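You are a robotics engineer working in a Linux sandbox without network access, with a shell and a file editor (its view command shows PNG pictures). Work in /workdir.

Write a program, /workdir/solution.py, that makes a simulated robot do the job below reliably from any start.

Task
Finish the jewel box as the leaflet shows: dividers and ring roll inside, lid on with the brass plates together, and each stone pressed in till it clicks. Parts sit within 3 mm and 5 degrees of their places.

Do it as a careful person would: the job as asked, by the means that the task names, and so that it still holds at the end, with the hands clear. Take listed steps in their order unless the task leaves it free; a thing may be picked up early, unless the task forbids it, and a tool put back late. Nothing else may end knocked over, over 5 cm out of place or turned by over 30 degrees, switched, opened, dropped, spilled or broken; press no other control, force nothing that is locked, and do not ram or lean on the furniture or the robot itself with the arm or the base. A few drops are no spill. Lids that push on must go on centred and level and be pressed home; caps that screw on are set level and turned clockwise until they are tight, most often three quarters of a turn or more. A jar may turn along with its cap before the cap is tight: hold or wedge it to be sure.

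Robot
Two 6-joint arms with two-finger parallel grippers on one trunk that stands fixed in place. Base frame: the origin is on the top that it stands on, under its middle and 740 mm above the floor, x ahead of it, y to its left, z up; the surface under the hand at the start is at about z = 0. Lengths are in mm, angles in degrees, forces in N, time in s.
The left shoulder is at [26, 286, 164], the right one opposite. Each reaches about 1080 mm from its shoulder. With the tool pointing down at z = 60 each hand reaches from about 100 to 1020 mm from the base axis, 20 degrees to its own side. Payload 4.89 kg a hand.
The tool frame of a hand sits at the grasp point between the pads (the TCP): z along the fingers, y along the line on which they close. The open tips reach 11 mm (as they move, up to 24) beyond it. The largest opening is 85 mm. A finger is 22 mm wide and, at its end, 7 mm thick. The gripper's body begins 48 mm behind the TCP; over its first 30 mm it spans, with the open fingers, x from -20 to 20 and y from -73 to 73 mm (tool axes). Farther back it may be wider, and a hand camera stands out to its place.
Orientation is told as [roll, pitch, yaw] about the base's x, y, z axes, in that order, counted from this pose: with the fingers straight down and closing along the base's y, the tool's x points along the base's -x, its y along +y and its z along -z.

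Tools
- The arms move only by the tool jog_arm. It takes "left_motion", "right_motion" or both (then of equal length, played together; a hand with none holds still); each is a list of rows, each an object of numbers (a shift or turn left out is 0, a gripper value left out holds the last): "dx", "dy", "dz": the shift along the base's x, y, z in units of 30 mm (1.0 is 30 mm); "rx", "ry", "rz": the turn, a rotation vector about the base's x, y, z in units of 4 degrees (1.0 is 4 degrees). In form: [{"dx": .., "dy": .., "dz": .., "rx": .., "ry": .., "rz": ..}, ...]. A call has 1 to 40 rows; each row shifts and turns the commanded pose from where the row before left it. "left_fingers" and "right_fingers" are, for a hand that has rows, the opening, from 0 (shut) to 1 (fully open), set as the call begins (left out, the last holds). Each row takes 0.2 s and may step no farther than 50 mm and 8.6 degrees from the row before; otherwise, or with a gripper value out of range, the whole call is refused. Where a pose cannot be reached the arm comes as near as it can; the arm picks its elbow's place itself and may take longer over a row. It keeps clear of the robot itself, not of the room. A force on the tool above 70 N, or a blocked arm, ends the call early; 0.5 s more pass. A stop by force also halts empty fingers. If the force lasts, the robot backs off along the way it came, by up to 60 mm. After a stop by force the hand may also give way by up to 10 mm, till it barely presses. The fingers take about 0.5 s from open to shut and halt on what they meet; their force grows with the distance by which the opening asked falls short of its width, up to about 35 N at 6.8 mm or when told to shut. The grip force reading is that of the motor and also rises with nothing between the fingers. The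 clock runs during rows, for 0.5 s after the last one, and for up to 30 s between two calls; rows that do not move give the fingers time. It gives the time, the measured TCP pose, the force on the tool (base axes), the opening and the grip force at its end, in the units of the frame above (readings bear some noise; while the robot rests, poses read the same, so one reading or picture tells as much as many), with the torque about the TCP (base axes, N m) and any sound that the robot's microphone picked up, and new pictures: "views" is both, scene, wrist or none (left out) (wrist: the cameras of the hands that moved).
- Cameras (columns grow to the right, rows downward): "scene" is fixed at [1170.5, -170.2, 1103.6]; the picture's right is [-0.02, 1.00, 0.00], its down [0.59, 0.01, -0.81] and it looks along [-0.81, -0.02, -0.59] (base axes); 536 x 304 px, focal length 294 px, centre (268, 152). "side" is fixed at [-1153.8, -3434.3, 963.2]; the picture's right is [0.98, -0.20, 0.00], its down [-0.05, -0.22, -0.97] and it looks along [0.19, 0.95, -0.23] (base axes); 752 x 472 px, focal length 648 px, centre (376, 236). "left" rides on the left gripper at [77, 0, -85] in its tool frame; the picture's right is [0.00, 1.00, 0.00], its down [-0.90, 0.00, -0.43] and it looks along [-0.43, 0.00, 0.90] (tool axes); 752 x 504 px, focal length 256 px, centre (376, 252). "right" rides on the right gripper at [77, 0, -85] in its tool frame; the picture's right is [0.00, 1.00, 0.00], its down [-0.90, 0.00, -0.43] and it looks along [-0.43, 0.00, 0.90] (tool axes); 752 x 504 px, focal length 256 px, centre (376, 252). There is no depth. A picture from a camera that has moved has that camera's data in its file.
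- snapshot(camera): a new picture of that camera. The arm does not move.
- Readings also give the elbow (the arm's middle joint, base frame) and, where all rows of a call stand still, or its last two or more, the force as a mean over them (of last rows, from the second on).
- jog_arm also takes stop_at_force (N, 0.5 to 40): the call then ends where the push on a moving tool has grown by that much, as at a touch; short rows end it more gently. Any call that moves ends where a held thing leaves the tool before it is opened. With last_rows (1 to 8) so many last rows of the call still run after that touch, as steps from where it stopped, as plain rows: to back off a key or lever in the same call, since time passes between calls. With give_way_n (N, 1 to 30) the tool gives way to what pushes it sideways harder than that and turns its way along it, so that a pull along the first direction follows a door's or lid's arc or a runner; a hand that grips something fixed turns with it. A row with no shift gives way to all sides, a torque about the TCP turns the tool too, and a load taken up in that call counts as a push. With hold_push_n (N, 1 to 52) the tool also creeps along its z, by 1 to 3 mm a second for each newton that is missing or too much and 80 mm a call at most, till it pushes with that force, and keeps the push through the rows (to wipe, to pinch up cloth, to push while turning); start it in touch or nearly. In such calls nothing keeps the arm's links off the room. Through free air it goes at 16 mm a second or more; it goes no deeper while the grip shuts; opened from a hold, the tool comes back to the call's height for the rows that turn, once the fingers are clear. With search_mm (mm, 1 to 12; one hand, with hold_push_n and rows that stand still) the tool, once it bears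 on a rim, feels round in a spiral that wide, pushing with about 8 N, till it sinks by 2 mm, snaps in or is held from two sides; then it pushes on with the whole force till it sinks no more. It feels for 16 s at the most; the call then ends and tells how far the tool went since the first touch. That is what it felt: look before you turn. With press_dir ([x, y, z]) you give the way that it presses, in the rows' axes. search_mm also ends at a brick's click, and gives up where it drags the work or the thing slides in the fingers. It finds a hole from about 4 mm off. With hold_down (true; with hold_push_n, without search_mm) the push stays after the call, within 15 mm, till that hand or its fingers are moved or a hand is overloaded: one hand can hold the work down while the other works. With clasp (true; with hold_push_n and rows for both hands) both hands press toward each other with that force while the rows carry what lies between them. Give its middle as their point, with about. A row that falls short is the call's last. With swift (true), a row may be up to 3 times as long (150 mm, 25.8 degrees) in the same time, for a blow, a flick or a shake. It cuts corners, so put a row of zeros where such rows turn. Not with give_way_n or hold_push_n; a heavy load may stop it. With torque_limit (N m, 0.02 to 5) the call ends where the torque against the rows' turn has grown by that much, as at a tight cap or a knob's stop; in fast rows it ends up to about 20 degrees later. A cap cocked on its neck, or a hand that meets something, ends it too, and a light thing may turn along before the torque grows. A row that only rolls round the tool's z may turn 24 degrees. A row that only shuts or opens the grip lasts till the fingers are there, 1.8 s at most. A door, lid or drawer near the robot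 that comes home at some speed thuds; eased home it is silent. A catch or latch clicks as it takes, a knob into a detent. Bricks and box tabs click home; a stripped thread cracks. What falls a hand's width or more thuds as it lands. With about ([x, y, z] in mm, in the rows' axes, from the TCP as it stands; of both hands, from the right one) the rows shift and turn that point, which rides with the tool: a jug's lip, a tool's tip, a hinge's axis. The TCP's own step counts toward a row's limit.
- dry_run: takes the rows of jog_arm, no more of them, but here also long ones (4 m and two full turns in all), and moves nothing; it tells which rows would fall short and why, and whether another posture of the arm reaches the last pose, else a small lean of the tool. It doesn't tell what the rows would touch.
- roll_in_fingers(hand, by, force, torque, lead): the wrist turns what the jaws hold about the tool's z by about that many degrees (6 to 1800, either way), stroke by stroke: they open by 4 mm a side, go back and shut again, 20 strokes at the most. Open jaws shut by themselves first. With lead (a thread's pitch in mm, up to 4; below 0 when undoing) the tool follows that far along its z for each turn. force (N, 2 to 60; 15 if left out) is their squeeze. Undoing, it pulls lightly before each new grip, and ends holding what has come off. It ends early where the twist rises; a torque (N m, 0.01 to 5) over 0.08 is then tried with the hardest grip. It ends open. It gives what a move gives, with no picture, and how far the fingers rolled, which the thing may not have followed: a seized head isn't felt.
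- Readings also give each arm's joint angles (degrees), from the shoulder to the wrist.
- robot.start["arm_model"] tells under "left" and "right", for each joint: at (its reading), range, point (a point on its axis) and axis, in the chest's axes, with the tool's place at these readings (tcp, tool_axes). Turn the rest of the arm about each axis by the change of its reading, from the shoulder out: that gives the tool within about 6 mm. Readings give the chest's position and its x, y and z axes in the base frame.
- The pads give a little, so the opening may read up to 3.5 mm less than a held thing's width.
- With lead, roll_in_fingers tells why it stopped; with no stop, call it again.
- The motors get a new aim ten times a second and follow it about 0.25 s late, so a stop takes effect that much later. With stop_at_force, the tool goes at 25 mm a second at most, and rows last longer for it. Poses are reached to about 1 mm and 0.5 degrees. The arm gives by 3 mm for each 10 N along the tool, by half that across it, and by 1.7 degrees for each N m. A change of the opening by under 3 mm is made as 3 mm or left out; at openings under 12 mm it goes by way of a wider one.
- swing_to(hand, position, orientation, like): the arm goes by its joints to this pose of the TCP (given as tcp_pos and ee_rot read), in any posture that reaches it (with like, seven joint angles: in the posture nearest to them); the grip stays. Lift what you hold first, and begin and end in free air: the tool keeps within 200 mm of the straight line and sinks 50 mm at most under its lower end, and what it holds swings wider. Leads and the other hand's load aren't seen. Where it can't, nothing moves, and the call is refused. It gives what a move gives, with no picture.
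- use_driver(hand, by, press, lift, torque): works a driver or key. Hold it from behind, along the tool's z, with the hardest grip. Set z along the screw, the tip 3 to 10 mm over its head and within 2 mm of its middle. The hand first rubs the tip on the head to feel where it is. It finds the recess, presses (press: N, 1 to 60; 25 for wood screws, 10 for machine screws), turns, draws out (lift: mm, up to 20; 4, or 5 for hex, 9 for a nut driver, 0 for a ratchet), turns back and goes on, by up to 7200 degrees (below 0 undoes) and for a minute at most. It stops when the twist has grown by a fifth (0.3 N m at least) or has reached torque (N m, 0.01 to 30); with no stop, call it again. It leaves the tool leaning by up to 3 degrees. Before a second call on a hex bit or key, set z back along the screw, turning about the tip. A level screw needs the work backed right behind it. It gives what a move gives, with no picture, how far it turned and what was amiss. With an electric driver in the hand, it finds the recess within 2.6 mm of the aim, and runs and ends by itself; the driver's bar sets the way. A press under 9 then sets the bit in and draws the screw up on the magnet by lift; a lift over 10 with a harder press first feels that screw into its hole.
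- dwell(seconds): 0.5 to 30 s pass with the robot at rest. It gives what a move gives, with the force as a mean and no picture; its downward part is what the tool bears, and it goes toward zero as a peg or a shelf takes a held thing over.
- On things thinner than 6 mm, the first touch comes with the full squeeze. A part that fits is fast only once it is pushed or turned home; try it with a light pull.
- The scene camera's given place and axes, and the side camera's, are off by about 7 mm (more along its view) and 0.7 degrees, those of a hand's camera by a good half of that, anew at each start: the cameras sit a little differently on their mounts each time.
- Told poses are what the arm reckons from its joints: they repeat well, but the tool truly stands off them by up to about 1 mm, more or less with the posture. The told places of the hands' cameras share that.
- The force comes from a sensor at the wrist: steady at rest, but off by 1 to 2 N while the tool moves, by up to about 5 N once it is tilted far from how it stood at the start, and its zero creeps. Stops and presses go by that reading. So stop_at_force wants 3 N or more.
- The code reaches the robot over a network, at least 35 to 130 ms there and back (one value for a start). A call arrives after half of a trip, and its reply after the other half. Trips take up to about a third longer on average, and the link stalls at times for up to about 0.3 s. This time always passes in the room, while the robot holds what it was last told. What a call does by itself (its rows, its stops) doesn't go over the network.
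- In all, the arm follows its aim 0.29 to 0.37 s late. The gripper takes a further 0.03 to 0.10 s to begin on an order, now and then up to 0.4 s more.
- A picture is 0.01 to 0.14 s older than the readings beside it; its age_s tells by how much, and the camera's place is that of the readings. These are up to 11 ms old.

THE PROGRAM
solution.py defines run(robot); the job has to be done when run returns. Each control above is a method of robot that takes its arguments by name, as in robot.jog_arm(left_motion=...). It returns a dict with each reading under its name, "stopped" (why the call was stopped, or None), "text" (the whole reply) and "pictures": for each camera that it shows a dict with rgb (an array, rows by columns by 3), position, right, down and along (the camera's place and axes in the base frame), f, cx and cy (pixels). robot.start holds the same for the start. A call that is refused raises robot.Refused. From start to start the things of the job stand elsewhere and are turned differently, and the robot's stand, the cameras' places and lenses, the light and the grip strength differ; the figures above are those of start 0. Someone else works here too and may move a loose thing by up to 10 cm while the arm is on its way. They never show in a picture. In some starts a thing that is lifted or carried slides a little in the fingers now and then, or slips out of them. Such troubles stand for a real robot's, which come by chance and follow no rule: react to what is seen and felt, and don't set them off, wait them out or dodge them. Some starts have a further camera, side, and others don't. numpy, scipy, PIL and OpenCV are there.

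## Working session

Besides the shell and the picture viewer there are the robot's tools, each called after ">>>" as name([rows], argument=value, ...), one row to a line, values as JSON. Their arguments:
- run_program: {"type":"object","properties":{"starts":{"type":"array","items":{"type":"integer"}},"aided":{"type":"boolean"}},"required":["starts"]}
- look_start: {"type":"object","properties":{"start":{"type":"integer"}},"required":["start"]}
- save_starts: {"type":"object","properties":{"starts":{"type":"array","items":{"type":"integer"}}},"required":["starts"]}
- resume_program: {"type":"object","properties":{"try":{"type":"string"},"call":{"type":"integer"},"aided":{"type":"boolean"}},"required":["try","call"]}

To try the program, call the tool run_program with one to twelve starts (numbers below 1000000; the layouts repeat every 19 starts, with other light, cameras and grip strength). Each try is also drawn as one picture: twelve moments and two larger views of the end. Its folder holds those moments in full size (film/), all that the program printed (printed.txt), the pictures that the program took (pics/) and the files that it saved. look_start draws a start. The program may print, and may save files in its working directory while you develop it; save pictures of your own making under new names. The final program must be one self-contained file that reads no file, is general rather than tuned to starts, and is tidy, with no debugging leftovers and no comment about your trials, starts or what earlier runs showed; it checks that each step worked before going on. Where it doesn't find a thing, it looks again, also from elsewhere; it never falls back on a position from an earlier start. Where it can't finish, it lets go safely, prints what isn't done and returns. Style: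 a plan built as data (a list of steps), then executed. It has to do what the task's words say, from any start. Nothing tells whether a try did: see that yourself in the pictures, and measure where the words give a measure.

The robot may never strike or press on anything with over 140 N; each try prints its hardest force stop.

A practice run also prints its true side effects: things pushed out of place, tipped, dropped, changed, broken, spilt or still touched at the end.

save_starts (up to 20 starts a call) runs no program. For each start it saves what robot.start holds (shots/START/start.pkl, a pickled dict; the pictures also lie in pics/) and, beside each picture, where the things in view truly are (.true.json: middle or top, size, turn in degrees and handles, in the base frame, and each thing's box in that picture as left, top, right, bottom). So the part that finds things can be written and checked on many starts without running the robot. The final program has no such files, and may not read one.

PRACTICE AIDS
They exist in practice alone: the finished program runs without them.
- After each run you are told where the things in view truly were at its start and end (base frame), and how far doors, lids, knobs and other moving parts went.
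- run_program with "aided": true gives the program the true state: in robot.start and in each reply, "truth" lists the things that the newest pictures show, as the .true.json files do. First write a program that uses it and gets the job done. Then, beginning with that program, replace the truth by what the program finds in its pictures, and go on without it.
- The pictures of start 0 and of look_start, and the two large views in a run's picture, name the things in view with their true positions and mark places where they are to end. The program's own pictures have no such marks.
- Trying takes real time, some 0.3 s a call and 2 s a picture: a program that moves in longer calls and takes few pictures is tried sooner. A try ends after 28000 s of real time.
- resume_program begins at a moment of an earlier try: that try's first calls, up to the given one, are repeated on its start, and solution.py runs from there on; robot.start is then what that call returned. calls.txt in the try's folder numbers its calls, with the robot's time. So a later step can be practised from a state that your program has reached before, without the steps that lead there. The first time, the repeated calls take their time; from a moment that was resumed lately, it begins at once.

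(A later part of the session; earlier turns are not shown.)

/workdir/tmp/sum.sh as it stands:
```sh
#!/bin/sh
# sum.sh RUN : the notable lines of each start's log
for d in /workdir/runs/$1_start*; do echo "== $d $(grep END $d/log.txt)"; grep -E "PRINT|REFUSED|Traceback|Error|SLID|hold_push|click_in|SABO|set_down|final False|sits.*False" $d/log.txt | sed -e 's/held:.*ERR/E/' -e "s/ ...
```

```bash
cd /workdir; cp -r src tmp/src_bak_e45; tmp/sum.sh 048 | head -60; cat src/a_geometry.py src/b_things.py src/c_views.py
```

```text
== /workdir/runs/048_start433 [358 p62 t557] END cpu 50 wall 437 MB 354
[72 p16 t131]    SEARCH [232.8, 120.4, 57.7] F [-1.6, 0.0, -0.1] w 6.1   
[105 p24 t184] PRINT ring roll: the ring roll has moved
[113 p26 t192] choose_move ring roll right cost 257 final False open 85 tooltilt 45
[131 p27 t226] set_down tooltilt 45
[358 p62 t557] PRINT The box is finished.
== /workdir/runs/048_start435 [335 p58 t498] END cpu 46 wall 362 MB 354
[45 p11 t88]    SEARCH [267.1, 13.5, 43.9] F [-3.6, 0.2, 7.2] w 6.0   
[184 p37 t287] choose_move oval right cost 230 final False open 40 tooltilt 15
[195 p38 t310] set_down tooltilt 15
[335 p58 t498] PRINT The box is finished.
== /workdir/runs/048_start436 [341 p58 t520] END cpu 47 wall 383 MB 354
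[47 p11 t89]    SEARCH [334.7, -73.0, 54.5] F [-1.4, -0.3, -0.2] w 6.1   
[146 p29 t246]    SEARCH [333.7, -51.0, 94.0] F [0.0, -0.7, 2.0] w 20.9   
[147 p29 t248]    SEARCH [335.4, -51.5, 93.9] F [0.2, -1.1, 0.6] w 20.9   
[148 p29 t249]    SEARCH [333.9, -50.6, 94.0] F [0.4, 0.6, 2.9] w 20.9   
[149 p29 t250]    SEARCH [335.6, -51.8, 94.1] F [-0.6, -2.9, 0.6] w 20.9   
[150 p29 t252]    SEARCH [333.7, -51.0, 93.9] F [-0.7, 0.8, 0.3] w 20.9   
[151 p29 t254]    SEARCH [336.3, -51.0, 93.3] F [-2.5, -4.0, 1.6] w 20.9   
[152 p29 t255]    SEARCH [333.3, -51.0, 93.7] F [0.2, 1.5, 1.3] w 20.9   
[153 p29 t256]    SEARCH [336.4, -50.2, 92.9] F [-1.6, -2.9, -0.1] w 20.9   
[154 p29 t258]    SEARCH [333.7, -51.2, 93.3] F [2.3, 1.1, 4.4] w 20.9   
[155 p29 t259]    SEARCH [335.0, -50.2, 91.8] F [1.2, 0.1, -1.4] w 20.9   
[157 p29 t262]    SEARCH [334.6, -50.5, 91.4] F [1.6, 0.9, -0.1] w 20.9   
[158 p29 t264]    SEARCH [334.9, -50.6, 91.4] F [-3.4, -0.1, 1.2] w 20.9   
[159 p29 t265]    SEARCH [333.6, -50.7, 91.3] F [1.7, 0.7, 0.1] w 20.9   
[160 p29 t267]    SEARCH [335.3, -51.0, 90.3] F [-2.7, -2.7, 1.5] w 20.9   
[161 p29 t268]    SEARCH [333.6, -50.7, 89.8] F [0.5, 0.2, -1.0] w 20.9   
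[162 p29 t270]    SEARCH [335.8, -49.8, 88.0] F [-0.9, 0.5, -1.5] w 20.9   
[163 p29 t271]    SEARCH [333.4, -50.8, 87.0] F [0.6, -0.3, 0.6] w 20.9   
[205 p37 t323] choose_move oval right cost 227 final False open 50 tooltilt 15
[219 p38 t350] set_down tooltilt 15
[341 p58 t520] PRINT The box is finished.
== /workdir/runs/048_start437 [446 p78 t669] END cpu 65 wall 564 MB 356
[124 p25 t188]    SEARCH [365.2, 87.7, 89.5] F [0.4, -1.3, -0.3] w 20.9   
[125 p25 t189]    SEARCH [365.4, 87.9, 89.3] F [-4.9, -0.6, 3.4] w 20.9   
[126 p25 t191]    SEARCH [365.0, 86.9, 88.4] F [0.1, 0.3, -1.8] w 20.9   
[127 p25 t192]    SEARCH [366.4, 87.5, 86.2] F [-1.0, -0.3, -1.6] w 20.9   
[204 p38 t293] choose_move round left cost 238 final False open 38 tooltilt 7
[215 p39 t314] set_down tooltilt 30
[229 p43 t328] choose_move round left cost 266 final False open 38 tooltilt 45
[242 p44 t358] set_down tooltilt 45
[256 p48 t373] choose_move round left cost 282 final False open 38 tooltilt 30
[269 p49 t404] set_down tooltilt 60
[277 p51 t410] choose_move round left cost 394 final False open 38 tooltilt 60
[291 p52 t439] set_down tooltilt 30
[299 p54 t446] choose_move round left cost 355 final False open 38 tooltilt 0
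[309 p55 t468] set_down tooltilt 0
[317 p57 t472] choose_move round left cost 262 final False open 38 tooltilt 45
[328 p58 t496] set_down tooltilt 45
[446 p78 t669] PRINT The box is finished.
== /workdir/runs/048_start438 [386 p64 t615] END cpu 52 wall 458 MB 352
[72 p16 t127]    SEARCH [277.3, 11.1, 44.7] F [-0.4, 0.9, 3.5] w 5.9   
[267 p49 t413] choose_move square left cost 405 final False open 37 tooltilt 30
[278 p50 t436] set_down tooltilt 60
[288 p52 t449] choose_move square left cost 307 final False open 37 tooltilt 30
[301 p53 t476] set_down tooltilt 60
[340 p59 t540] choose_move square right cost 248 final False open 37 tooltilt 30
[354 p60 t570] set_down tooltilt 30
[386 p64 t615] PRINT The box is finished.
"""Finishes the jewel box: dividers, ring roll, lid and six stones, in the leaflet's order.

Every thing has a small solid model that is found and fitted in the hand cameras' pictures.
PLAN lists where each part belongs.  For each step the robot looks, picks a grip that suits
both ends of the way, carries the part, seats it by touch and looks again to see that it sits.
Lengths are in mm and angles in degrees; a pose is a 4 x 4 matrix in the base frame.
"""
from collections import namedtuple
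from functools import cached_property, lru_cache
from itertools import product
from operator import itemgetter

import cv2
import numpy as np
from numpy.linalg import inv, norm
from scipy.spatial import ConvexHull
from scipy.spatial.transform import Rotation


class Trouble(Exception):
    """Something did not go as planned: look again and retry."""


class OutOfReach(Trouble):
    """This arm cannot get there: the other one may."""


# ---------------------------------------------------------------- poses

def shift(x=0.0, y=0.0, z=0.0):
    pose = np.eye(4)
    pose[:3, 3] = x, y, z
    return pose


def turn(x=0.0, y=0.0, z=0.0):
    """The pose that turns by this rotation vector."""
    pose = np.eye(4)
    pose[:3, :3] = cv2.Rodrigues(np.radians([x, y, z]))[0]
    return pose


def turn_of(pose):
    """The rotation vector of a pose."""
    return Rotation.from_matrix(pose[:3, :3]).as_rotvec(degrees=True)


def placed(pose, position):
    """The same orientation at another position."""
    pose = pose.copy()
    pose[:3, 3] = position
    return pose


def apply(pose, points):
    """Points carried by one pose, or by each of a stack of poses."""
    if pose.ndim == 3:
        return points @ pose[:, :3, :3].transpose(0, 2, 1) + pose[:, None, :3, 3]
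    return points @ pose[:3, :3].T + pose[:3, 3]


def nudged(pose, change, pivot):
    """The pose shifted by change[:3] and turned by change[3:] about a point of its own."""
    at = apply(pose, np.asarray(pivot, float))
    return shift(*(at + change[:3])) @ turn(*change[3:]) @ shift(*-at) @ pose


def alike(pose, other, distance, angle):
    return norm((pose - other)[:3, 3]) < distance and norm(turn_of(pose @ inv(other))) < angle


def unit(vectors):
    return vectors / np.maximum(norm(vectors, axis=-1, keepdims=True), 1e-9)


def tilt_of(pose):
    return np.degrees(np.arccos(np.clip(pose[2, 2], -1, 1)))


def yaw_of(pose):
    return np.degrees(np.arctan2(pose[1, 0], pose[0, 0]))


def wrapped(angle):
    return (angle + 180) % 360 - 180


# ---------------------------------------------------------------- solids

class Solid:
    """A convex piece of one stuff."""

    def __init__(self, points, stuff):
        self.hull = ConvexHull(np.asarray(points, float))
        self.stuff = STUFFS.index(stuff)
        self.points = self.hull.points[self.hull.vertices]
        self.planes = np.unique(self.hull.equations.round(5), axis=0)
        self.centre = (self.points.min(0) + self.points.max(0)) / 2
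        self.radius = norm(self.points - self.centre, axis=1).max()

    def edges(self, spacing):
        """Short pieces of all edges: rows of (middle, extent, normal, other normal)."""
        hull, rows = self.hull, []
        for face, neighbours in enumerate(hull.neighbors):
            for corner, other in enumerate(neighbours):
                one, two = hull.equations[face, :3], hull.equations[other, :3]
                if other > face and one @ two < 0.9999:
                    a, b = hull.points[np.delete(hull.simplices[face], corner)]
                    count = max(1, round(norm(b - a) / spacing))
                    rows += [(a + (b - a) * (k + 0.5) / count, (b - a) / count, one, two)
                             for k in range(count)]
        return np.array(rows)

    def skin(self, spacing):
        """Points spread evenly over the surface, and their normals."""
        a, b, c = self.hull.points[self.hull.simplices].transpose(1, 0, 2)
        areas = np.cumsum(norm(np.cross(b - a, c - a), axis=1) / 2)
        marks = np.arange(0.5, areas[-1] / spacing ** 2)
        face = np.searchsorted(areas, marks * spacing ** 2)
        u, v = (marks[:, None] * [0.7548776662, 0.5698402910] % 1).T[..., None]
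        u, v = np.where(u + v > 1, (1 - u, 1 - v), (u, v))
        return a[face] + u * (b - a)[face] + v * (c - a)[face], self.hull.equations[face, :3]

    def holds(self, points, margin):
        return (points @ self.planes[:, :3].T + self.planes[:, 3]).max(1) < margin


DIRECTIONS = unit(np.array([way for way in product(range(-2, 3), repeat=3) if max(map(abs, way)) == 2]))
UPRIGHT, UPSIDE_DOWN, ON_FACE, ON_BACK = (0, 0), (180, 0), (90, 0), (-90, 0)
ON_END, ON_OTHER_END = (0, 90), (0, -90)


class Shape:
    """A union of solids.

    It looks the same after any turn about z in `spins`; `rests` are the ways it can lie,
    those first from which it is soonest set upright.
    """

    def __init__(self, solids, spins=(0,), rests=(UPRIGHT,)):
        self.solids, self.spins, self.rests = solids, spins, rests
        self.stuffs = sorted({solid.stuff for solid in solids})
        self.points = np.vstack([solid.points for solid in solids])
        self.low, self.high = self.points.min(0), self.points.max(0)
        self.centre, self.size = (self.low + self.high) / 2, self.high - self.low
        self.radius = norm(self.points - self.centre, axis=1).max()

    @cached_property
    def edges(self):
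        return np.vstack([solid.edges(np.clip(self.radius / 15, 1.5, 4)) for solid in self.solids])

    @cached_property
    def spacing(self):
        return np.sqrt(ConvexHull(self.points).area / 600)

    @cached_property
    def skin(self):
        """Points, normals and stuffs of the outer surface."""
        pieces = []
        for solid in self.solids:
            points, normals = solid.skin(self.spacing)
            outer = np.ones(len(points), bool)
            for other in self.solids:
                outer &= ~other.holds(points + 0.1 * normals, 0)
            pieces.append((points[outer], normals[outer], np.full(outer.sum(), solid.stuff)))
        return [np.concatenate(column) for column in zip(*pieces)]

    @cached_property
    def unhidden(self):
        """For each of the DIRECTIONS, which points of the skin the shape itself leaves in sight."""
        points, normals, _ = self.skin
        rows = []
        for eye in self.centre + 400 * DIRECTIONS:
            depth = cast([(self, np.eye(4))], eye, unit(points - eye))[0]
            rows.append((depth > norm(points - eye, axis=1) - 2) | (((eye - points) * normals).sum(1) < 0))
        return np.array(rows)


def cast(bodies, eye, rays):
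    """Depth, stuff, normal and body number of what unit rays from the eye meet first."""
    depth, normal = np.full(len(rays), np.inf), np.zeros((len(rays), 3))
    stuff, number = np.zeros(len(rays), int), np.full(len(rays), -1)

    def toward(ball, start, directions):
        way = ball.centre - start
        gap = way @ way - ball.radius ** 2
        return directions @ way > (np.sqrt(gap) if gap > 0 else -np.inf)

    for index, (shape, pose) in enumerate(bodies):
        start, local = apply(inv(pose), eye), rays @ pose[:3, :3]
        near = np.flatnonzero(toward(shape, start, local))
        for solid in shape.solids if len(near) else ():
            some = near[toward(solid, start, local[near])]
            slope = local[some] @ solid.planes[:, :3].T + 1e-12
            reach = -(solid.planes[:, :3] @ start + solid.planes[:, 3]) / slope
            entering = np.where(slope < 0, reach, -np.inf)
            enter, leave = entering.max(1), np.where(slope > 0, reach, np.inf).min(1)
            hit = (enter > 0) & (enter < leave) & (enter < depth[some])
            some = some[hit]
            depth[some], stuff[some], number[some] = enter[hit], solid.stuff, index
            normal[some] = solid.planes[entering[hit].argmax(1), :3] @ pose[:3, :3].T
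    return depth, stuff, normal, number


def span(extent):
    return (-extent, extent) if np.isscalar(extent) else extent


def block(x, y, z, stuff):
    """Each extent is a (from, to) pair or a half width."""
    return Solid(list(product(span(x), span(y), span(z))), stuff)


def ellipse(x, y, corners=24):
    angles = np.linspace(0, 2 * np.pi, corners, endpoint=False)
    return np.c_[x * np.cos(angles), y * np.sin(angles)]


def octagon(half, cut):
    corner = np.array([(half, half - cut), (half - cut, half)])
    return np.vstack([corner * signs for signs in product((1, -1), repeat=2)])


def tower(outline, levels, stuff, at=(0, 0)):
    """An outline stacked up; each level is (scale, height)."""
    return Solid([(*(at + scale * corner), z) for scale, z in levels for corner in outline], stuff)


# ---------------------------------------------------------------- the things

STUFFS = ("table", "board", "paper", "black", "wood", "velvet", "brass", "pine",
          "purple", "teal", "orange", "red", "blue", "joint cap")
CROSSING = -22            # where the dividers cross, along the box
FLOOR, RIM = 8, 42        # heights in the box
LID_FOOT, LID_TOP = 35, 17
CUPS = {"oval": [(55, 0), (-55, 0)], "round": [(27, 32), (-27, 32)],
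        "square": [(27, -32), (-27, -32)]}


def box_shape():
    solids = [block(72, 47, (0, FLOOR), "velvet"), block(12, (-55.6, -55), (24, 38), "brass")]
    for side in (1, -1):
        solids += [block(80, (47 * side, 55 * side), (0, RIM), "wood"),
                   block((72 * side, 80 * side), 47, (0, RIM), "wood")]
    return Shape(solids)


def lid_shape(settings):
    outlines = {"oval": ellipse(12.9, 17.9), "round": ellipse(12.4, 12.4),
                "square": octagon(11.6, 3.5)}
    cups = [tower(outlines[kind], [(1, LID_TOP), (1, 21.5)], "brass", at)
            for kind, places in settings.items() for at in places]
    return Shape(cups + [block(71.5, 46.5, (0, 7), "wood"), block(80, 55, (7, 15.5), "wood"),
                         block(78.5, 53.5, (15.5, LID_TOP), "wood"),
                         block(12, (-55.6, -44), (LID_TOP, 18), "brass"),
                         tower(ellipse(5, 5, 16), [(1, LID_TOP), (1, 32)], "brass"),
                         tower(ellipse(10, 10), [(1, 32), (1, 43), (0.7, 46)], "brass")])


def divider_shape(half, notch, bridge):
    return Shape([block((-half, notch - 3.5), 3, (0, 25), "pine"),
                  block((notch - 3.5, notch + 3.5), 3, bridge, "pine"),
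                  block((notch + 3.5, half), 3, (0, 25), "pine")],
                 (0,) if notch else (0, 180),
                 [UPRIGHT, ON_END, ON_OTHER_END, ON_FACE, ON_BACK, UPSIDE_DOWN])


def rack_shape():
    return Shape([block(50, 45, (0, 4), "pine")] +
                 [block(50, y, (4, 12), "pine") for y in ((-45, -29.6), 22.4, (29.6, 45))],
                 (0, 180))


def roll_shape():
    ridges = [Solid([(x, middle + y, 18 + z) for x in (-40, 40) for y, z in ellipse(6, 6, 16)],
                    "velvet") for middle in (-12, 0, 12)]
    return Shape([block(40, 18, (0, 18), "velvet")] + ridges, (0, 180),
                 [UPRIGHT, ON_END, ON_FACE, UPSIDE_DOWN])


def leaflet_shape():
    profile = (-96.5, 0), (50, 265), (53, 265), (-93.5, 0)
    return Shape([Solid([(x, y, z) for x in (-210, 210) for y, z in profile], "paper")])


def dome(band, height):
    """The levels of a stone with a straight band under a rounded top."""
    angles = np.radians([0, 18, 36, 54, 72, 88])
    return [(0.95, 0), (1, 1), *zip(np.cos(angles), band + (height - band) * np.sin(angles))]


def stone_shape(outline, levels, stuff, spin):
    return Shape([tower(outline, levels, stuff)], range(0, 360, spin), [UPRIGHT, ON_END, UPSIDE_DOWN])


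SHAPES = {
    "box": box_shape(),
    "lid": lid_shape(CUPS),
    "leaflet": leaflet_shape(),
    "rack": rack_shape(),
    "board": Shape([block(90, 60, (0, 6), "board")], (0, 180)),
    "tray": Shape([block(55, 45, (0, 22), "red")], (0, 180)),
    "bead": Shape([tower(ellipse(18, 18), [(0.6, 0), (1, 15), (0.6, 30)], "blue")], range(0, 360, 15)),
    "long divider": divider_shape(71.5, CROSSING, (12.5, 25)),
    "short divider": divider_shape(46.5, 0, (0, 12.5)),
    "ring roll": roll_shape(),
    "oval": stone_shape(ellipse(10.8, 15.8, 32), dome(8.8, 16.8), "purple", 180),
    "round": stone_shape(ellipse(10.15, 10.15), dome(9.1, 16.4), "teal", 15),
    "square": stone_shape(octagon(9.5, 3.1), [(0.95, 0), (1, 1), (1, 9.5), (0.61, 14)], "orange", 90),
}
BARE_LID = lid_shape({})     # what is left of the lid without its cups, which are hollow
BEYOND = Shape([block((0, 3000), 3000, (-1, 0.5), "paper")])     # blanks out the room behind the table


def tip_reach(opening):
    """How far the finger tips stand beyond the TCP."""
    return 11.5 + 57.15 * (np.sqrt(1 - ((opening / 2 - 5) / 57.15) ** 2) - 0.755)


@lru_cache(None)
def hand_shape(opening):
    """Fingers, links, body and camera in the tool frame."""
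    y, tip = opening / 2, tip_reach(opening)
    solids = [Solid([(*corner, z) for corner in ellipse(38, 38, 12) for z in (-62, -190)], "black"),
              block(20, 40, (-80, -52), "black"), block((30, 100), 16, (-122, -92), "black"),
              block((-58, -20), 22, (-136, -94), "black")]
    for side in (1, -1):
        solids += [block(11, (side * y, side * (y + 7)), (tip - 38, tip), "black"),
                   Solid([(x, side * (y + out), tip - back) for x in (-11, 11) for out, back in
                          ((7, 5), (13, 18), (15, 38), (7, 38))], "black"),
                   Solid([(x * sign, side * across, z) for sign in (1, -1) for x, across, z in
                          ((12, y + 2, tip - 38), (12, y + 15, tip - 38), (19, y + 2, tip - 46),
                           (14, y + 30, tip - 50), (14, y / 2 + 52, -60), (19, 40, -75),
                           (19, 10, -62))], "black")]
    return Shape(solids)


# ---------------------------------------------------------------- pictures

# Each stuff's colours lie along a line through (brightness, redness, blueness): logarithms,
# taken relative to the table top near by.
COLOURS = {
    "table": [(0.15, 0, 0), (-0.55, 0.02, -0.02)],
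    "board": [(-0.45, -0.07, 0.18), (-0.8, -0.07, 0.18)],
    "paper": [(0.25, -0.03, 0.1), (-0.15, -0.04, 0.11)],
    "black": [(-1.0, -0.08, 0.17), (-1.5, -0.04, 0.1), (-2.6, 0, 0.03)],
    "wood": [(-0.5, 0.07, 0.09), (-0.9, 0.21, 0), (-1.3, 0.33, -0.12), (-2.2, 0.62, -0.08),
             (-2.3, 0.3, -0.05)],
    "velvet": [(-0.7, 0.32, 0.2), (-1.05, 0.63, 0.28), (-1.3, 0.8, 0.35), (-1.7, 0.65, 0.17)],
    "brass": [(0.4, 0, -0.15), (0.25, 0.03, -0.35), (-0.55, 0.18, -0.52), (-1.3, 0.26, -0.66)],
    "pine": [(-0.12, 0.12, -0.13), (-0.35, 0.16, -0.18), (-1.1, 0.27, -0.38)],
    "purple": [(-0.1, 0.08, 0.38), (-0.6, 0.3, 0.8), (-0.8, 0.45, 1.0), (-1.5, 0.35, 0.6)],
    "teal": [(-0.07, -0.4, 0.13), (-0.5, -1.1, 0.15), (-1.2, -0.85, 0.05)],
    "orange": [(0.2, 0.19, 0), (-0.1, 0.3, -0.2), (-0.35, 0.38, -0.4), (-0.6, 0.45, -0.8),
               (-0.85, 0.5, -1.3), (-1.3, 0.52, -0.9)],
    "red": [(-0.25, 0.45, -0.04), (-0.75, 0.9, -0.02), (-1.3, 1.2, -0.1)],
    "blue": [(-0.5, -0.22, 0.4), (-0.9, -0.45, 0.6), (-1.4, -0.55, 0.7)],
    "joint cap": [(0.15, -0.42, 0.33), (-0.3, -0.34, 0.27), (-0.8, -0.28, 0.21)],
}
TABLE_TINT = np.array([0, -0.07])     # the table's own redness and blueness, without a colour cast
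GLARE = 251        # a channel that reads more may truly be brighter still
SHADE = -1.38      # the box's lining is mostly darker than this
GRID_LOW, GRID_STEP, GRID_SIZE = np.array([-3, -1.4, -1.5]), np.array([0.1, 0.02, 0.02]), (38, 140, 140)
MOUNT = shift(76.7, 0, -84.8) @ turn(y=-25.43) @ turn(z=90)    # the camera in the tool frame
WORKTOP = np.array([(-20, -620), (700, 530)])                  # where parts are looked for


@lru_cache(None)
def colour_table():
    """For every colour of a grid, how likely it is of each stuff (0 to 255)."""
    axes = [np.float32(low + step * index)
            for low, step, index in zip(GRID_LOW, GRID_STEP, np.indices(GRID_SIZE, sparse=True))]
    likely = np.zeros((*GRID_SIZE, len(STUFFS)), np.float32)
    for stuff, line in COLOURS.items():
        nearest = np.inf
        for a, b in zip(line, line[1:]):
            for colour in np.linspace(a, b, 7):
                spread = 0.032 + 0.09 * norm(colour[1:]) + 0.02 * max(0, -colour[0] - 0.8)
                off = sum(((axis - float(middle)) / float(width)) ** 2
                          for axis, middle, width in zip(axes, colour, (0.2, spread, spread)))
                nearest = np.minimum(nearest, off)
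        likely[..., STUFFS.index(stuff)] = (1 + nearest / 6) ** -5
    likely *= 255.9 / (likely.sum(-1, keepdims=True) + 0.002)
    return likely.astype(np.uint8).reshape(-1, len(STUFFS))


def tones(rgb):
    """Brightness, redness and blueness."""
    logs = np.log(rgb.astype(np.float32) + 6)
    return np.dstack([logs.mean(2), logs[..., 0] - logs[..., 1], logs[..., 2] - logs[..., 1]])


def brighter(samples):
    """Those of a list of tones that are not much darker than its brightest."""
    return samples[samples[:, 0] > np.percentile(samples[:, 0], 80) - 0.45]


def on_worktop(points):
    return ((points[..., :2] > WORKTOP[0]) & (points[..., :2] < WORKTOP[1])).all(-1)


class View:
    """A picture of a hand camera.

    `lens` corrects the camera's told place by a shift and a turn; `tints` tell its colour cast.
    Both are shared by all views of that camera, and get better with them.
    """

    def __init__(self, picture, lens, opening, tints):
        self.rgb, self.lens, self.focus = picture["rgb"], lens, float(picture["f"])
        self.size = np.array(self.rgb.shape[1::-1])
        self.middle = np.array([picture["cx"], picture["cy"]]) - 0.5
        self.told = shift(*picture["position"])
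        axes = np.array([picture["right"], picture["down"], picture["along"]]).T
        self.told[:3, :3] = Rotation.from_matrix(axes).as_matrix()
        self.tool = self.told @ inv(MOUNT)
        self.hand = (hand_shape(round(opening)), self.tool)
        self.layers, self.tints = {}, tints
        cells, on_top = self.cells(self.rgb)
        if on_top.any():
            tints.append(np.median(brighter(cells[on_top]), 0)[1:])

    def camera(self, lens=None):
        lens = self.lens if lens is None else lens
        return self.told @ shift(*lens[:3]) @ turn(*lens[3:])

    @property
    def eye(self):
        return apply(self.told, self.lens[:3])

    def project(self, points, lens=None):
        pose = self.camera(lens)
        local = (points - pose[:3, 3]) @ pose[:3, :3]
        return local[..., :2] / np.maximum(local[..., 2:], 1e-3) * self.focus + self.middle

    def rays(self, pixels):
        local = np.c_[(pixels - self.middle) / self.focus, np.ones(len(pixels))]
        return unit(local) @ self.camera()[:3, :3].T

    def lattice(self, step):
        """The pixels of every step-th row and column."""
        columns, rows = (np.arange(0, size, step) for size in self.size)
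        return np.dstack(np.meshgrid(columns, rows))

    def on_level(self, pixels, height):
        """Where these pixels' rays meet a level plane."""
        rays = self.rays(pixels)
        return self.eye + rays * (height - self.eye[2]) / np.minimum(rays[:, 2:], -1e-3)

    def inside(self, pixels, margin=0):
        return ((pixels >= margin) & (pixels <= self.size - 1 - margin)).all(-1)

    def cells(self, image):
        """The tones of an image's cells of 8 pixels, and which of them look toward the worktop."""
        lattice = self.lattice(8)
        ground = self.on_level(lattice.reshape(-1, 2) + 3.5, 0).reshape(*lattice.shape[:2], 3)
        small = cv2.resize(image, lattice.shape[1::-1], interpolation=cv2.INTER_AREA)
        return tones(small), on_worktop(ground)

    @cached_property
    def smooth(self):
        """The picture with less grain, and without the camera's colour cast."""
        red, blue = np.exp(TABLE_TINT - np.median(self.tints or [TABLE_TINT], 0))
        gains = np.float32([red, 1, blue])
        even = self.rgb * gains
        even = np.where(self.rgb > GLARE, np.maximum(even, even[..., [gains.argmax()]] - 15), even)
        return cv2.GaussianBlur(even, (0, 0), 0.7)

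    def white(self):
        """The table's own colour across the picture, carried on under what covers it."""
        cells, on_top = self.cells(self.smooth)
        neutral = on_top & (norm(cells[..., 1:] - TABLE_TINT, axis=2) < 0.13)
        if neutral.sum() < 50:
            return np.float32([5.1, *TABLE_TINT])
        bright = brighter(cells[neutral])
        warm = bright[bright[:, 2] < np.percentile(bright[:, 2], 20) + 0.05]
        white = np.broadcast_to(np.median(warm, 0), cells.shape)
        for blur in (9, 6, 5):
            off = cells - white
            weight = np.float32(on_top & (off[..., 0] > -0.35) & (norm(off[..., 1:], axis=2) < 0.06))
            white = ((cv2.GaussianBlur(cells * weight[..., None], (0, 0), blur) + 0.02 * white) /
                     (cv2.GaussianBlur(weight, (0, 0), blur)[..., None] + 0.02))
        return cv2.resize(white, tuple(self.size))

    @cached_property
    def colours(self):
        """Brightness, redness and blueness relative to the table."""
        return tones(self.smooth) - self.white()

    @cached_property
    def shares(self):
        """For each pixel, how likely it shows each stuff (0 to 255).

        A stone's glints count as stone, and what is printed on paper as paper too.
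        In glare, where paper looks like the table, it is known by its fine lines.
        """
        cell = np.rint((self.colours - GRID_LOW) / GRID_STEP).astype(int)
        shares = colour_table()[np.ravel_multi_index(cell.transpose(2, 0, 1), GRID_SIZE, "clip")]
        for stuff in map(STUFFS.index, ("purple", "teal", "orange")):
            filled = np.zeros(shares.shape[:2], np.uint8)
            for outline in outlines(shares[..., stuff] > 153, 10):
                hull = cv2.convexHull(outline)
                if cv2.contourArea(outline) > 0.35 * cv2.contourArea(hull):     # not a mere fringe
                    cv2.fillConvexPoly(filled, hull, 1)
            shares[cv2.erode(filled, np.ones((3, 3))) > 0] = 255 * np.eye(len(STUFFS))[stuff]
        paper, glare = STUFFS.index("paper"), self.rgb[..., 2] > GLARE
        lines = cv2.morphologyEx(self.smooth[..., 0], cv2.MORPH_BLACKHAT, np.ones((5, 5))) > 10
        lines &= cv2.dilate(np.uint8(glare), np.ones((5, 5))) > 0
        ruled = cv2.GaussianBlur(np.float32(lines), (0, 0), 18) > 0.012
        papery = (shares[..., paper] > 127) | (ruled & (glare | lines))
        sheets = cv2.morphologyEx(np.uint8(papery), cv2.MORPH_OPEN, np.ones((3, 3)))
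        shares[..., paper] = np.maximum(
            shares[..., paper], cv2.drawContours(0 * sheets, outlines(sheets, 2000), -1, 255, -1))
        return shares

    def vote(self, stuffs):
        """For each pixel, 1 if it surely shows one of these stuffs and -1 if it surely does not."""
        return self.shares[..., stuffs].sum(2, dtype=np.float32) / 127.5 - 1

    def drawn(self, bodies):
        """Depth and stuff of the hand and these bodies, drawn coarsely and a little too wide."""
        lattice = self.lattice(3)
        depth = np.full(lattice.shape[:2], 1e5, np.float32)
        stuff = np.zeros(lattice.shape[:2], np.uint8)
        for shape, pose in [self.hand, *bodies]:
            key = id(shape), pose.round(2).tobytes(), self.lens.round().tobytes()
            if key not in self.layers:
                own, stuffs, _, _ = cast([(shape, pose)], self.eye, self.rays(lattice.reshape(-1, 2) + 1))
                own = np.minimum(own, 1e5).astype(np.float32).reshape(depth.shape)
                stuffs = stuffs.astype(np.uint8).reshape(depth.shape)
                wider = np.ones((3, 3))
                self.layers[key] = (cv2.erode(own, wider),
                                    np.where(own < 1e5, stuffs, cv2.dilate(stuffs, wider)))
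            own, stuffs = self.layers[key]
            depth, stuff = np.minimum(depth, own), np.where(own < depth, stuffs, stuff)
        return [cv2.resize(image, tuple(self.size), interpolation=cv2.INTER_NEAREST)
                for image in (depth, stuff)]


def sample(image, pixels):
    """The image's values at a 2-D array of pixels."""
    return cv2.remap(image, pixels.astype(np.float32), None, cv2.INTER_LINEAR,
                     borderMode=cv2.BORDER_REPLICATE)


def outlines(mask, least):
    """The outlines of a mask's patches of at least so many pixels."""
    found = cv2.findContours(mask.astype(np.uint8), cv2.RETR_EXTERNAL, cv2.CHAIN_APPROX_SIMPLE)[0]
    return [outline for outline in found if cv2.contourArea(outline) >= least]
```

```bash
cd /workdir; cat src/d_fit.py src/e_scene.py
```

```text
# ---------------------------------------------------------------- fitting shapes to pictures

def stands_out(stuff, colours):
    """How surely pixels of the box's lining or of the rack show a part of like stuff (-1 to 1)."""
    brightness, redness, blueness = colours.T
    if STUFFS[stuff] == "velvet":       # the lining lies in the shade, the roll less so
        return np.clip((brightness - SHADE) / 0.15, -1, 1)
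    lit, pink = np.clip((brightness + 0.8) / 0.3, 0, 1), redness + blueness / 2
    usual = np.percentile(pink[lit > 0.5], 65) if (lit > 0.5).any() else 0
    return lit * np.clip((usual - 0.024 - pink) / 0.012, -1, 1)     # the rack is pinker than a divider


class Evidence:
    """How well the colours in some views speak for a shape here or there, among known bodies.

    Lenient evidence takes any colour for the shape's but that of what it might lie on.
    """

    def __init__(self, shape, views, others, lenient=False):
        self.shape, self.views, self.others, self.maps = shape, views, others, []
        ground = [stuff for stuff in map(STUFFS.index, ("table", "board")) if stuff not in shape.stuffs]
        holders = [body for body in others if body[0] in (SHAPES["box"], SHAPES["rack"])]
        for view in views:
            depth, behind = view.drawn(others)
            gains = {}
            for stuff in shape.stuffs:
                gain = view.vote([stuff])
                explained = (behind == stuff) | (behind == STUFFS.index("paper"))
                gains[stuff] = np.where(explained, np.minimum(gain, 0), gain)
                if STUFFS[stuff] in ("velvet", "pine") and (behind == stuff).any():
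                    holder = (behind == stuff) & (view.drawn(holders)[0] <= depth)
                    gains[stuff][holder] = np.minimum(gain[holder], stands_out(stuff, view.colours[holder]))
            if lenient:
                gains = dict.fromkeys(gains, -view.vote(ground))
            self.maps.append((view, depth, gains))

    @staticmethod
    def _in_sight(view, depth, x, y, z):
        """Columns, rows and distances of points in the camera's frame, and whether they show."""
        distance, scale = np.sqrt(x * x + y * y + z * z), view.focus / np.maximum(z, 1)
        column, row = x * scale + float(view.middle[0]), y * scale + float(view.middle[1])
        return column, row, distance, distance < cv2.remap(depth, column, row, cv2.INTER_NEAREST) + 6

    def at(self, points):
        """For a 2-D array of points, how surely the views show the shape's colours there."""
        total, count = 0, 0.5
        for view, depth, gains in self.maps:
            local = apply(inv(view.camera()), points).astype(np.float32)
            column, row, _, seen = self._in_sight(view, depth, *local.transpose(2, 0, 1))
            best = np.maximum.reduce(list(gains.values()))
            total = total + seen * cv2.remap(best, column, row, cv2.INTER_LINEAR)
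            count = count + seen
        return total / count

    def rate(self, poses):
        """For each pose: the area that agrees less the area that does not, the area seen, and all."""
        skin, normals, stuffs = self.shape.skin
        score = area = whole = 0
        for view, depth, gains in self.maps:
            local = (inv(view.camera()) @ poses)[:, :3].transpose(1, 0, 2).astype(np.float32)
            column, row, distance, seen = self._in_sight(
                view, depth, *(local[..., :3] @ np.float32(skin.T) + local[..., 3:]))
            eye = inv(poses)[:, :3] @ np.r_[view.eye, 1]
            facing = np.maximum(eye @ normals.T - (skin * normals).sum(1), 0) / distance ** 3
            facing *= self.shape.unhidden[((eye - self.shape.centre) @ DIRECTIONS.T).argmax(1)]
            whole, facing = whole + facing.sum(1) / len(self.maps), facing * seen
            area = area + facing.sum(1)
            for stuff, gain in gains.items():
                score = score + (facing * cv2.remap(gain, column, row, cv2.INTER_LINEAR)) @ (stuffs == stuff)
        return score, area, whole

    def agreement(self, pose, only=None):
        """Like rate, but for one pose and pixel by pixel: agreeing less other pixels, and all."""
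        score = area = 0
        for view, depth, gains in self.maps:
            if only not in (None, view):
                continue
            corners = view.project(apply(pose, self.shape.points))
            step = 1 + int(self.shape.radius / 45)
            low, high = np.clip([corners.min(0) // step * step, corners.max(0)], 0, view.size - 1)
            pixels = np.mgrid[int(low[0]):int(high[0]):step, int(low[1]):int(high[1]):step]
            column, row = pixels.reshape(2, -1)
            own, stuffs, _, _ = cast([(self.shape, pose)], view.eye, view.rays(np.c_[column, row]))
            seen = own < depth[row, column] + 6
            area += seen.sum() * step ** 2
            score += sum(gain[row, column] @ (seen & (stuffs == stuff))
                         for stuff, gain in gains.items()) * step ** 2
        return score, area

    def likeness(self, pose):
        """One mark for both the edges and the colours at a pose: over 0.3 is fair, 1 very good."""
        support, length = edge_support(self.shape, pose, self.views, self.others)
        colour, area = self.agreement(pose)
        return support / max(length, 1) + 0.5 * colour / max(area, 1)

    def climb(self, pose, spread, rounds=6):
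        """The best pose near this one, by sampling ever closer around the best."""
        chance, spread = np.random.default_rng(0), np.array(spread, float)
        middle = np.zeros(6)
        for _ in range(rounds):
            changes = np.vstack([middle, middle + spread * chance.normal(size=(79, 6))])
            poses = np.array([nudged(pose, change, self.shape.centre) for change in changes])
            score = self.rate(poses)[0]
            best = np.argsort(-score)[:8]
            middle, spread = changes[best].mean(0), 0.3 * spread + 0.7 * changes[best].std(0)
        return poses[best[0]], score[best[0]]


CREASE = 0.91      # faces whose normals agree less than this show an edge between them
Edges = namedtuple("Edges", "view points pixels across length before after")


def expected_edges(view, shape, pose, others, outline_only=False):
    """The shape's edges that the view should show, with the stuff on either side."""
    point, along, one, two = shape.edges.transpose(1, 0, 2)
    way = apply(inv(pose), view.eye) - point
    sees_one, sees_two = (one * way).sum(1) > 0, (two * way).sum(1) > 0
    sharp = (sees_one != sees_two) | (sees_one & ((one * two).sum(1) < CREASE))
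    point, along = point[sharp], along[sharp]
    world = apply(pose, point)
    pixels = view.project(world)
    step = view.project(apply(pose, point + along)) - pixels
    across = unit(step) @ [[0, 1], [-1, 0]]
    bodies = [(shape, pose), view.hand, *others]
    offsets = np.array([0, -0.3, 0.3, -3, 3])[:, None, None]
    hits = cast(bodies, view.eye, view.rays((pixels + offsets * across).reshape(-1, 2)))
    depth, stuff, normal, number = (hit.reshape(5, len(point), *hit.shape[1:]) for hit in hits)
    depth = np.minimum(depth, 1e5)
    shows = ((stuff[1] != stuff[2]) | ((normal[1] * normal[2]).sum(1) < CREASE) |
             (abs(depth[1] - depth[2]) > 4))
    keep = (shows & view.inside(pixels, 8) & (depth[0] > norm(world - view.eye, axis=1) - 1) &
            (number[1:3] == 0).any(0) & (number != 1).all(0))
    if outline_only:
        keep &= (number[1:3] != 0).any(0)
    return Edges(view, point[keep], pixels[keep], across[keep], norm(step[keep], axis=1),
                 stuff[1, keep], stuff[2, keep])


def found_edges(edges, reach):
    """How far off each expected edge the likeliest true one lies, and how clear it is (0 to 1)."""
    view, count = edges.view, len(edges.points)
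    if not count:
        return np.zeros(0), np.zeros(0)
    steps = np.arange(-np.ceil(reach) - 2, np.ceil(reach) + 2.1, 0.5)
    line = edges.pixels[:, None] + steps[:, None] * edges.across[:, None]
    along = (edges.across @ [[0, 1], [-1, 0]])[:, None]
    colours = np.mean([sample(view.smooth, line + k * along) for k in (-1, 0, 1)], 0)
    slope = norm(colours[:, 6:-2] - colours[:, 2:-6], axis=2)
    level = colours[:, 4:-4].mean(2)
    clear = slope / (slope + 0.08 * level + 4)
    cell = np.clip(np.rint(line), 0, view.size - 1).astype(int)
    side = (view.shares[cell[..., 1], cell[..., 0], edges.before[:, None]] / 255 -
            view.shares[cell[..., 1], cell[..., 0], edges.after[:, None]] / 255)
    fitting = np.clip(side[:, :-8] - side[:, 8:], -1, 1)
    steps = steps[4:-4]
    merit = np.sqrt(slope) * clear * (1.3 + fitting) * np.exp(-0.5 * (steps / reach) ** 2)
    merit[:, 1:-1] *= (slope[:, 1:-1] >= slope[:, :-2]) & (slope[:, 1:-1] >= slope[:, 2:])
    row, peak = np.arange(count), 1 + merit[:, 1:-1].argmax(1)
    a, b, c = (slope[row, peak + k] for k in (-1, 0, 1))
    offset = steps[peak] + 0.25 * np.clip((a - c) / np.minimum(a - 2 * b + c, -1e-6), -1, 1)
    return offset, clear[row, peak] * (merit[row, peak] > 0) * (fitting[row, peak] > -0.5)


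def edge_support(shape, pose, views, others):
    """The length of expected edge that is there less the length that is not, and all of it."""
    support = total = 0
    for view in views:
        edges = expected_edges(view, shape, pose, others)
        offset, clear = found_edges(edges, 2)
        support += (np.minimum(1.3 * clear, 1) * np.exp(-0.5 * (offset / 0.7) ** 2) - 0.35) @ edges.length
        total += edges.length.sum()
    return support, total


LEVEL = (20, 20, 0.01, 0.01, 0.01, 10)     # how far a pose may be off: shifts and turns
NEARLY_LEVEL = (20, 20, 0.15, 0.05, 0.05, 10)
SLIGHT = (1, 1, 0.01, 0.01, 0.01, 0.5)
FREE = (20, 20, 10, 10, 10, 10)
LENS_PLAY = np.array([4, 4, 6, 0.5, 0.5, 0.5])


def fit(bodies, views, others, play, reaches=(4, 2.5, 1.5), frame=np.eye(4), calibrate=False):
    """The poses at which the bodies' edges best meet those in the views.

    `play` is taken along the axes of `frame`.  With `calibrate` the views' lens is fitted too.
    Edges are sought within each of `reaches` (pixels) in turn, from afar only the outline.
    """
    axes, lens = frame[:3, :3], views[0].lens
    scale = np.r_[np.tile(play, len(bodies)), LENS_PLAY if calibrate else []]
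    state = np.r_[np.zeros(6 * len(bodies)), lens if calibrate else []]

    def poses_of(values):
        return [nudged(pose, np.r_[axes @ change[:3], axes @ change[3:]], shape.centre)
                for (shape, pose), change in zip(bodies, values[:6 * len(bodies)].reshape(-1, 6))]

    def misses(values):
        poses, trial = poses_of(values), values[-6:] if calibrate else None
        return np.concatenate([((edges.view.project(apply(poses[index], edges.points), trial) -
                                 edges.pixels) * edges.across).sum(1) - offset
                               for index, edges, offset, _ in seen])

    for reach in reaches:
        now = [(shape, pose) for (shape, _), pose in zip(bodies, poses_of(state))]
        seen = []
        for (index, body), view in product(enumerate(now), views):
            edges = expected_edges(view, *body, now[:index] + now[index + 1:] + others, reach > 5)
            seen.append((index, edges, *found_edges(edges, reach)))
        trust = np.concatenate([clear ** 2 * edges.length / 3 for _, edges, _, clear in seen])
        start = state
        base = misses(start)
        slopes = np.array([(misses(start + 0.01 * step) - base) / 0.01 for step in np.eye(len(state))]).T
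        for width in np.geomspace(reach, reach / 4, 6):
            weight = trust / (1 + ((base + slopes @ (state - start)) / width) ** 2) ** 2
            weighted = slopes.T * weight
            state = np.linalg.solve(weighted @ slopes + np.diag(scale ** -2),
                                    weighted @ (slopes @ start - base))
        if calibrate:
            lens[:] = state[-6:]
    return poses_of(state)


# ---------------------------------------------------------------- what lies where

class Thing:
    """A thing on the table.  Its pose is None while unknown; one that rides on a base moves with it."""

    def __init__(self, kind):
        self.kind, self.name, self.shape = kind, kind + " stone" * (kind in CUPS), SHAPES[kind]
        self.base = self.own_pose = self.last_pose = None
        self.level = None if kind in HOLDS else 0     # what it stands on, unless that may be anything
        self.missing = False                          # lost, and not yet looked for
        self.taken_from = []                          # the poses in which it has been picked up
        self.shunned = []                             # the arms that have failed to get to it

    @property
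    def pose(self):
        if self.base is None:
            return self.own_pose
        return None if self.base.pose is None else self.base.pose @ self.own_pose

    @pose.setter
    def pose(self, pose):
        self.own_pose = pose if self.base is None else inv(self.base.pose) @ pose

    @property
    def body(self):
        return self.shape, self.pose

    @property
    def centre(self):
        if self.pose is None:
            raise Trouble(f"the {self.name} is not where it was")
        return apply(self.pose, self.shape.centre)

    @property
    def root(self):
        return self if self.base is None else self.base.root

    def is_near(self, other, distance):
        known = self.pose is not None and other.pose is not None
        return known and norm(self.centre - other.centre) < distance

    def ground(self, others):
        return Terrain(others) if self.level is None else Terrain([], self.level)

    def ride_on(self, base):
        pose, self.base = self.pose, base
        self.pose = pose

    @property
    def last_seen(self):
        return apply(self.last_pose, self.shape.centre)

    def lose(self):
        if self.pose is not None:
            self.last_pose, self.missing = self.pose, True
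        self.base = self.own_pose = None


class Terrain:
    """The height of whatever stands on each spot of the table."""

    ORIGIN, SIZE = np.array([-200, -750]), (1500, 1100)

    def __init__(self, bodies, level=0):
        self.height = np.full(self.SIZE, level, np.float32)
        self.widened = {0: self.height}
        for shape, pose in bodies:
            for solid in shape.solids:
                self._add(apply(pose, solid.points), solid.planes[:, :3] @ pose[:3, :3].T)

    def _add(self, points, normals):
        corners = points[:, :2] - self.ORIGIN
        low = np.clip(np.floor(corners.min(0)), 0, self.SIZE[::-1]).astype(int)
        high = np.clip(np.ceil(corners.max(0)) + 1, 0, self.SIZE[::-1]).astype(int)
        patch = self.height[low[1]:high[1], low[0]:high[0]]
        if not patch.size:
            return
        top = np.zeros(patch.shape, np.float32)
        cv2.fillConvexPoly(top, cv2.convexHull(np.rint(corners - low).astype(np.int32)),
                           float(points[:, 2].max()))
        x, y = (np.arange(a, b) + origin for a, b, origin in zip(low, high, self.ORIGIN))
        for normal in normals[normals[:, 2] > 0.1]:
            plane = (points @ normal).max() - normal[0] * x - normal[1] * y[:, None]
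            top = np.minimum(top, plane / normal[2] + 0.5)
        np.maximum(patch, top, out=patch)

    def under(self, points, margin=0):
        """The greatest height within `margin` of each point; the least, if that is negative."""
        step = 1 + abs(margin) // 6
        if margin not in self.widened:
            coarse = cv2.dilate(self.height, np.ones((step, step)))[::step, ::step]
            disc = cv2.getStructuringElement(cv2.MORPH_ELLIPSE, (2 * (abs(margin) // step) + 1,) * 2)
            self.widened[margin] = (cv2.dilate if margin > 0 else cv2.erode)(coarse, disc)
        column, row = (((points[..., k] - self.ORIGIN[k]) / step + 0.5).astype(int) for k in (0, 1))
        heights = self.widened[margin]
        return heights.ravel()[np.ravel_multi_index((row, column), heights.shape, "clip")]

    def gap(self, points, margin=0):
        """How far the lowest of each set of points stays above what is under it."""
        return (points[..., 2] - self.under(points, margin)).min(-1)


def resting(shape, rest, yaw, spot):
    """The pose of a shape that lies in this way with its middle over a spot of a level surface."""
    pose = turn(z=yaw) @ turn(*rest) @ shift(*-shape.centre)
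    return shift(spot[0], spot[1], spot[2] - apply(pose, shape.points)[:, 2].min()) @ pose


def yaws_of(shape, rest, step):
    """The turns about the vertical that make a difference to a shape lying in this way."""
    return range(0, 360 // len(shape.spins) if rest in (UPRIGHT, UPSIDE_DOWN) else 360, step)


def mismatch(shape, pose, target):
    """The distance and the angle between two poses of a shape, its symmetry allowed for."""
    angle = min(norm(turn_of(pose @ turn(z=spin) @ inv(target))) for spin in shape.spins)
    if len(shape.spins) > 4:
        angle = tilt_of(inv(target) @ pose)
    return norm(apply(pose, shape.centre) - apply(target, shape.centre)), angle


Trial = namedtuple("Trial", "merit play pose")


class Scene:
    """All things, and the ways to find them in views."""

    def __init__(self, things):
        self.things = things
        self.mirages = []      # kinds and places at which a closer look showed nothing

    def riders(self, thing):
        return [other for other in self.things if other.root is thing and other is not thing]

    def doubt(self, thing):
        """Gives up a thing's place, and distrusts that place from now on."""
        if thing.pose is not None:
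            self.mirages.append((thing.kind, thing.centre))
        thing.lose()

    def bodies(self, *left_out):
        """All that is known.  The leaflet stands at the table's far edge, and so tells where that is."""
        known = [thing for thing in self.things if thing.pose is not None and thing not in left_out]
        return ([thing.body for thing in known] +
                [(BEYOND, shift(thing.pose[0, 3] + 100)) for thing in known if thing.kind == "leaflet"])

    def casing(self, thing):
        """The terrain of box, lid and tray, in or on which only a dropped part can lie."""
        return Terrain([other.body for other in self.things if other.kind in ("box", "lid", "tray") and
                        other is not thing and other.pose is not None])

    def spots(self, thing, evidence, terrain, near, reach):
        """Places on top of the terrain where the views show the thing's colours."""
        shape = thing.shape
        low, high = WORKTOP if near is None else np.clip(near[:2] + [[-reach], [reach]], *WORKTOP)
        ground = np.dstack(np.meshgrid(np.arange(low[0], high[0], 3), np.arange(low[1], high[1], 3), [0]))
        possible = True if thing.taken_from else self.casing(thing).under(ground) == 0
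        width, spots = np.sort(shape.size)[1], []
        for margin in (0, 12):
            ground[..., 2] = terrain.under(ground, margin)
            likely = np.maximum(evidence.at(ground + [0, 0, shape.size.min() * 0.6]), 0) * possible
            likely = cv2.GaussianBlur(likely, (0, 0), width / 12 + 0.5)
            for _ in range(int(6 + shape.radius / 4)):
                row, column = np.unravel_index(likely.argmax(), likely.shape)
                spot = ground[row, column].copy()
                if likely[row, column] > 0.12 and all(norm(spot - other) > 5 for other in spots):
                    spots.append(spot)
                cv2.circle(likely, (int(column), int(row)), int(2 + width / 14), 0, -1)
        return spots

    def find(self, thing, views, near=None, reach=170):
        """Searches the views for a thing, roughly; tells whether it is there."""
        shape, others = thing.shape, self.bodies(thing)
        evidence, casing, trials = Evidence(shape, views, others), self.casing(thing), []
        for spot in self.spots(thing, evidence, thing.ground(others), near, reach):
            doubted = any(kind == thing.kind and norm(place - spot) < 30 for kind, place in self.mirages)
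            doubted |= thing.kind == "ring roll" and casing.under(spot) > 0     # it looks like the lining
            for rest in shape.rests:
                worth = (1 if rest == UPRIGHT else 0.9) * (0.3 if doubted else 1)
                poses = np.array([resting(shape, rest, yaw, spot) for yaw in yaws_of(shape, rest, 15)])
                score, seen, _ = evidence.rate(poses)
                promise = worth * (score + 0.3 * seen)
                trials += [(promise[k], worth, poses[k]) for k in np.argsort(-promise)[:2]]
        trials.sort(key=itemgetter(0), reverse=True)
        best, stray = (0, None), 3 + shape.radius / 7
        for _, worth, pose in trials[:6]:
            pose, score = evidence.climb(pose, (stray, stray, 0, 0, 0, 10), 8)
            best = max(best, (worth * score, pose), key=itemgetter(0))
        pose = best[1]
        if pose is None:
            return False
        score, seen, whole = (value[0] for value in evidence.rate(pose[None]))
        if seen < 0.4 * whole or score < (0.1 if thing.kind in CUPS and len(views) > 2 else 0.3) * seen:
            return False
        if thing.level is not None and thing.last_pose is not None:    # shoved, but not turned about
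            if abs(wrapped(yaw_of(pose) - yaw_of(thing.last_pose))) > 90:
                pose = nudged(pose, [0, 0, 0, 0, 0, 180], shape.centre)
        thing.pose, thing.missing = pose, False
        return True

    def settle(self, thing, views):
        """Fits a roughly known thing in every way it may lie and keeps the best.

        Gives its likeness to the views and its lead over any other way of lying.
        """
        shape, others = thing.shape, self.bodies(thing)
        evidence, terrain, trials = Evidence(shape, views, others), thing.ground(others), []
        middle, floor = thing.centre, terrain
        if thing.kind in CUPS:       # it may have sunk into a cup
            floor = Terrain([(BARE_LID if body is SHAPES["lid"] else body, at) for body, at in others])

        def likeliest(rest, levels):
            poses = np.array([resting(shape, rest, yaw, (*middle[:2], level))
                              for level in levels for yaw in yaws_of(shape, rest, 10)])
            return poses[evidence.rate(poses)[0].argmax()]

        def starts(rest):
            """Rough poses: flat on the ground and, where that is uneven, aslant at any height."""
            stray = 2 + shape.radius / 12
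            for low in sorted({min(ground.under(middle), middle[2]) for ground in (terrain, floor)})[::-1]:
                pose, _ = evidence.climb(likeliest(rest, [low]), (3, 3, 0, 0, 0, 5), 4)
                yield LEVEL, pose
            if np.ptp(terrain.under(apply(pose, shape.skin[0]), 3)) > 2:
                pose = likeliest(rest, np.arange(low, terrain.under(middle, int(shape.radius)) + 1, 6))
                for spread in ((stray, stray, stray, 12, 12, 5), (3, 3, 3, 8, 8, 3)):
                    pose, _ = evidence.climb(pose, spread, 8)
                yield FREE, pose

        def marks(pose):
            """Agreeing pixels, all pixels and edge support; each view may be a little off by itself."""
            for view in views:
                own = fit([(shape, pose)], [view], others, SLIGHT, (2.5, 1.5))[0]
                yield *evidence.agreement(own, view), edge_support(shape, own, [view], others)[0]

        def flipped(pose, flip):
            return pose @ shift(*shape.centre) @ turn(*flip) @ shift(*-shape.centre)

        def weigh(play, pose, reaches=()):
            pose = fit([(shape, pose)], views, others, play, (*reaches, 4, 2.5, 1.5))[0]
            skin = apply(pose, shape.skin[0])
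            afloat = max(terrain.gap(skin, 2), -floor.gap(skin, -3), 1) - 1
            for end in (0, 180) if len(shape.spins) == 1 else (0,):     # sight alone tells the ends apart
                own = flipped(pose, (0, 0, end))
                colour, area, support = np.sum(list(marks(own)), 0)
                merit = colour + 3 * support - (0.02 * (play is FREE) + 0.06 * afloat) * max(area, 500)
                trials.append(Trial(merit, play, own))
            trials.sort(key=lambda trial: -trial.merit)

        for rest in shape.rests:
            swings = (0,) if rest in (UPRIGHT, UPSIDE_DOWN) else (0, 180)
            for (play, pose), swing in product(starts(rest), swings):
                weigh(play, flipped(pose, swing * turn(*rest)[2, :3]))
        if trials[0].play is FREE:
            for flip in ((0, 0, 0), (180, 0, 0), (0, 180, 0)):
                weigh(FREE, flipped(trials[0].pose, flip), (10, 7, 5))
        best = trials[0]
        thing.pose = fit([(shape, best.pose)], views, others, best.play, (2.5, 1.5, 1.5))[0]
        rivals = [trial.merit for trial in trials if mismatch(shape, trial.pose, best.pose)[1] > 40]
        return evidence.likeness(thing.pose), best.merit - max(rivals, default=-np.inf)

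    def follow(self, thing, view):
        """Checks a thing against a new view, and searches for it if its place is bare."""
        if not view.inside(view.project(thing.centre), 10) or thing.kind == "leaflet":
            return
        evidence = Evidence(thing.shape, [view], self.bodies(thing, *self.riders(thing)), lenient=True)
        score, seen, whole = (value[0] for value in evidence.rate(thing.pose[None]))
        if seen > 0.6 * whole and score < 0:
            self.doubt(thing)
            self.find(thing, [view], thing.last_seen)
```

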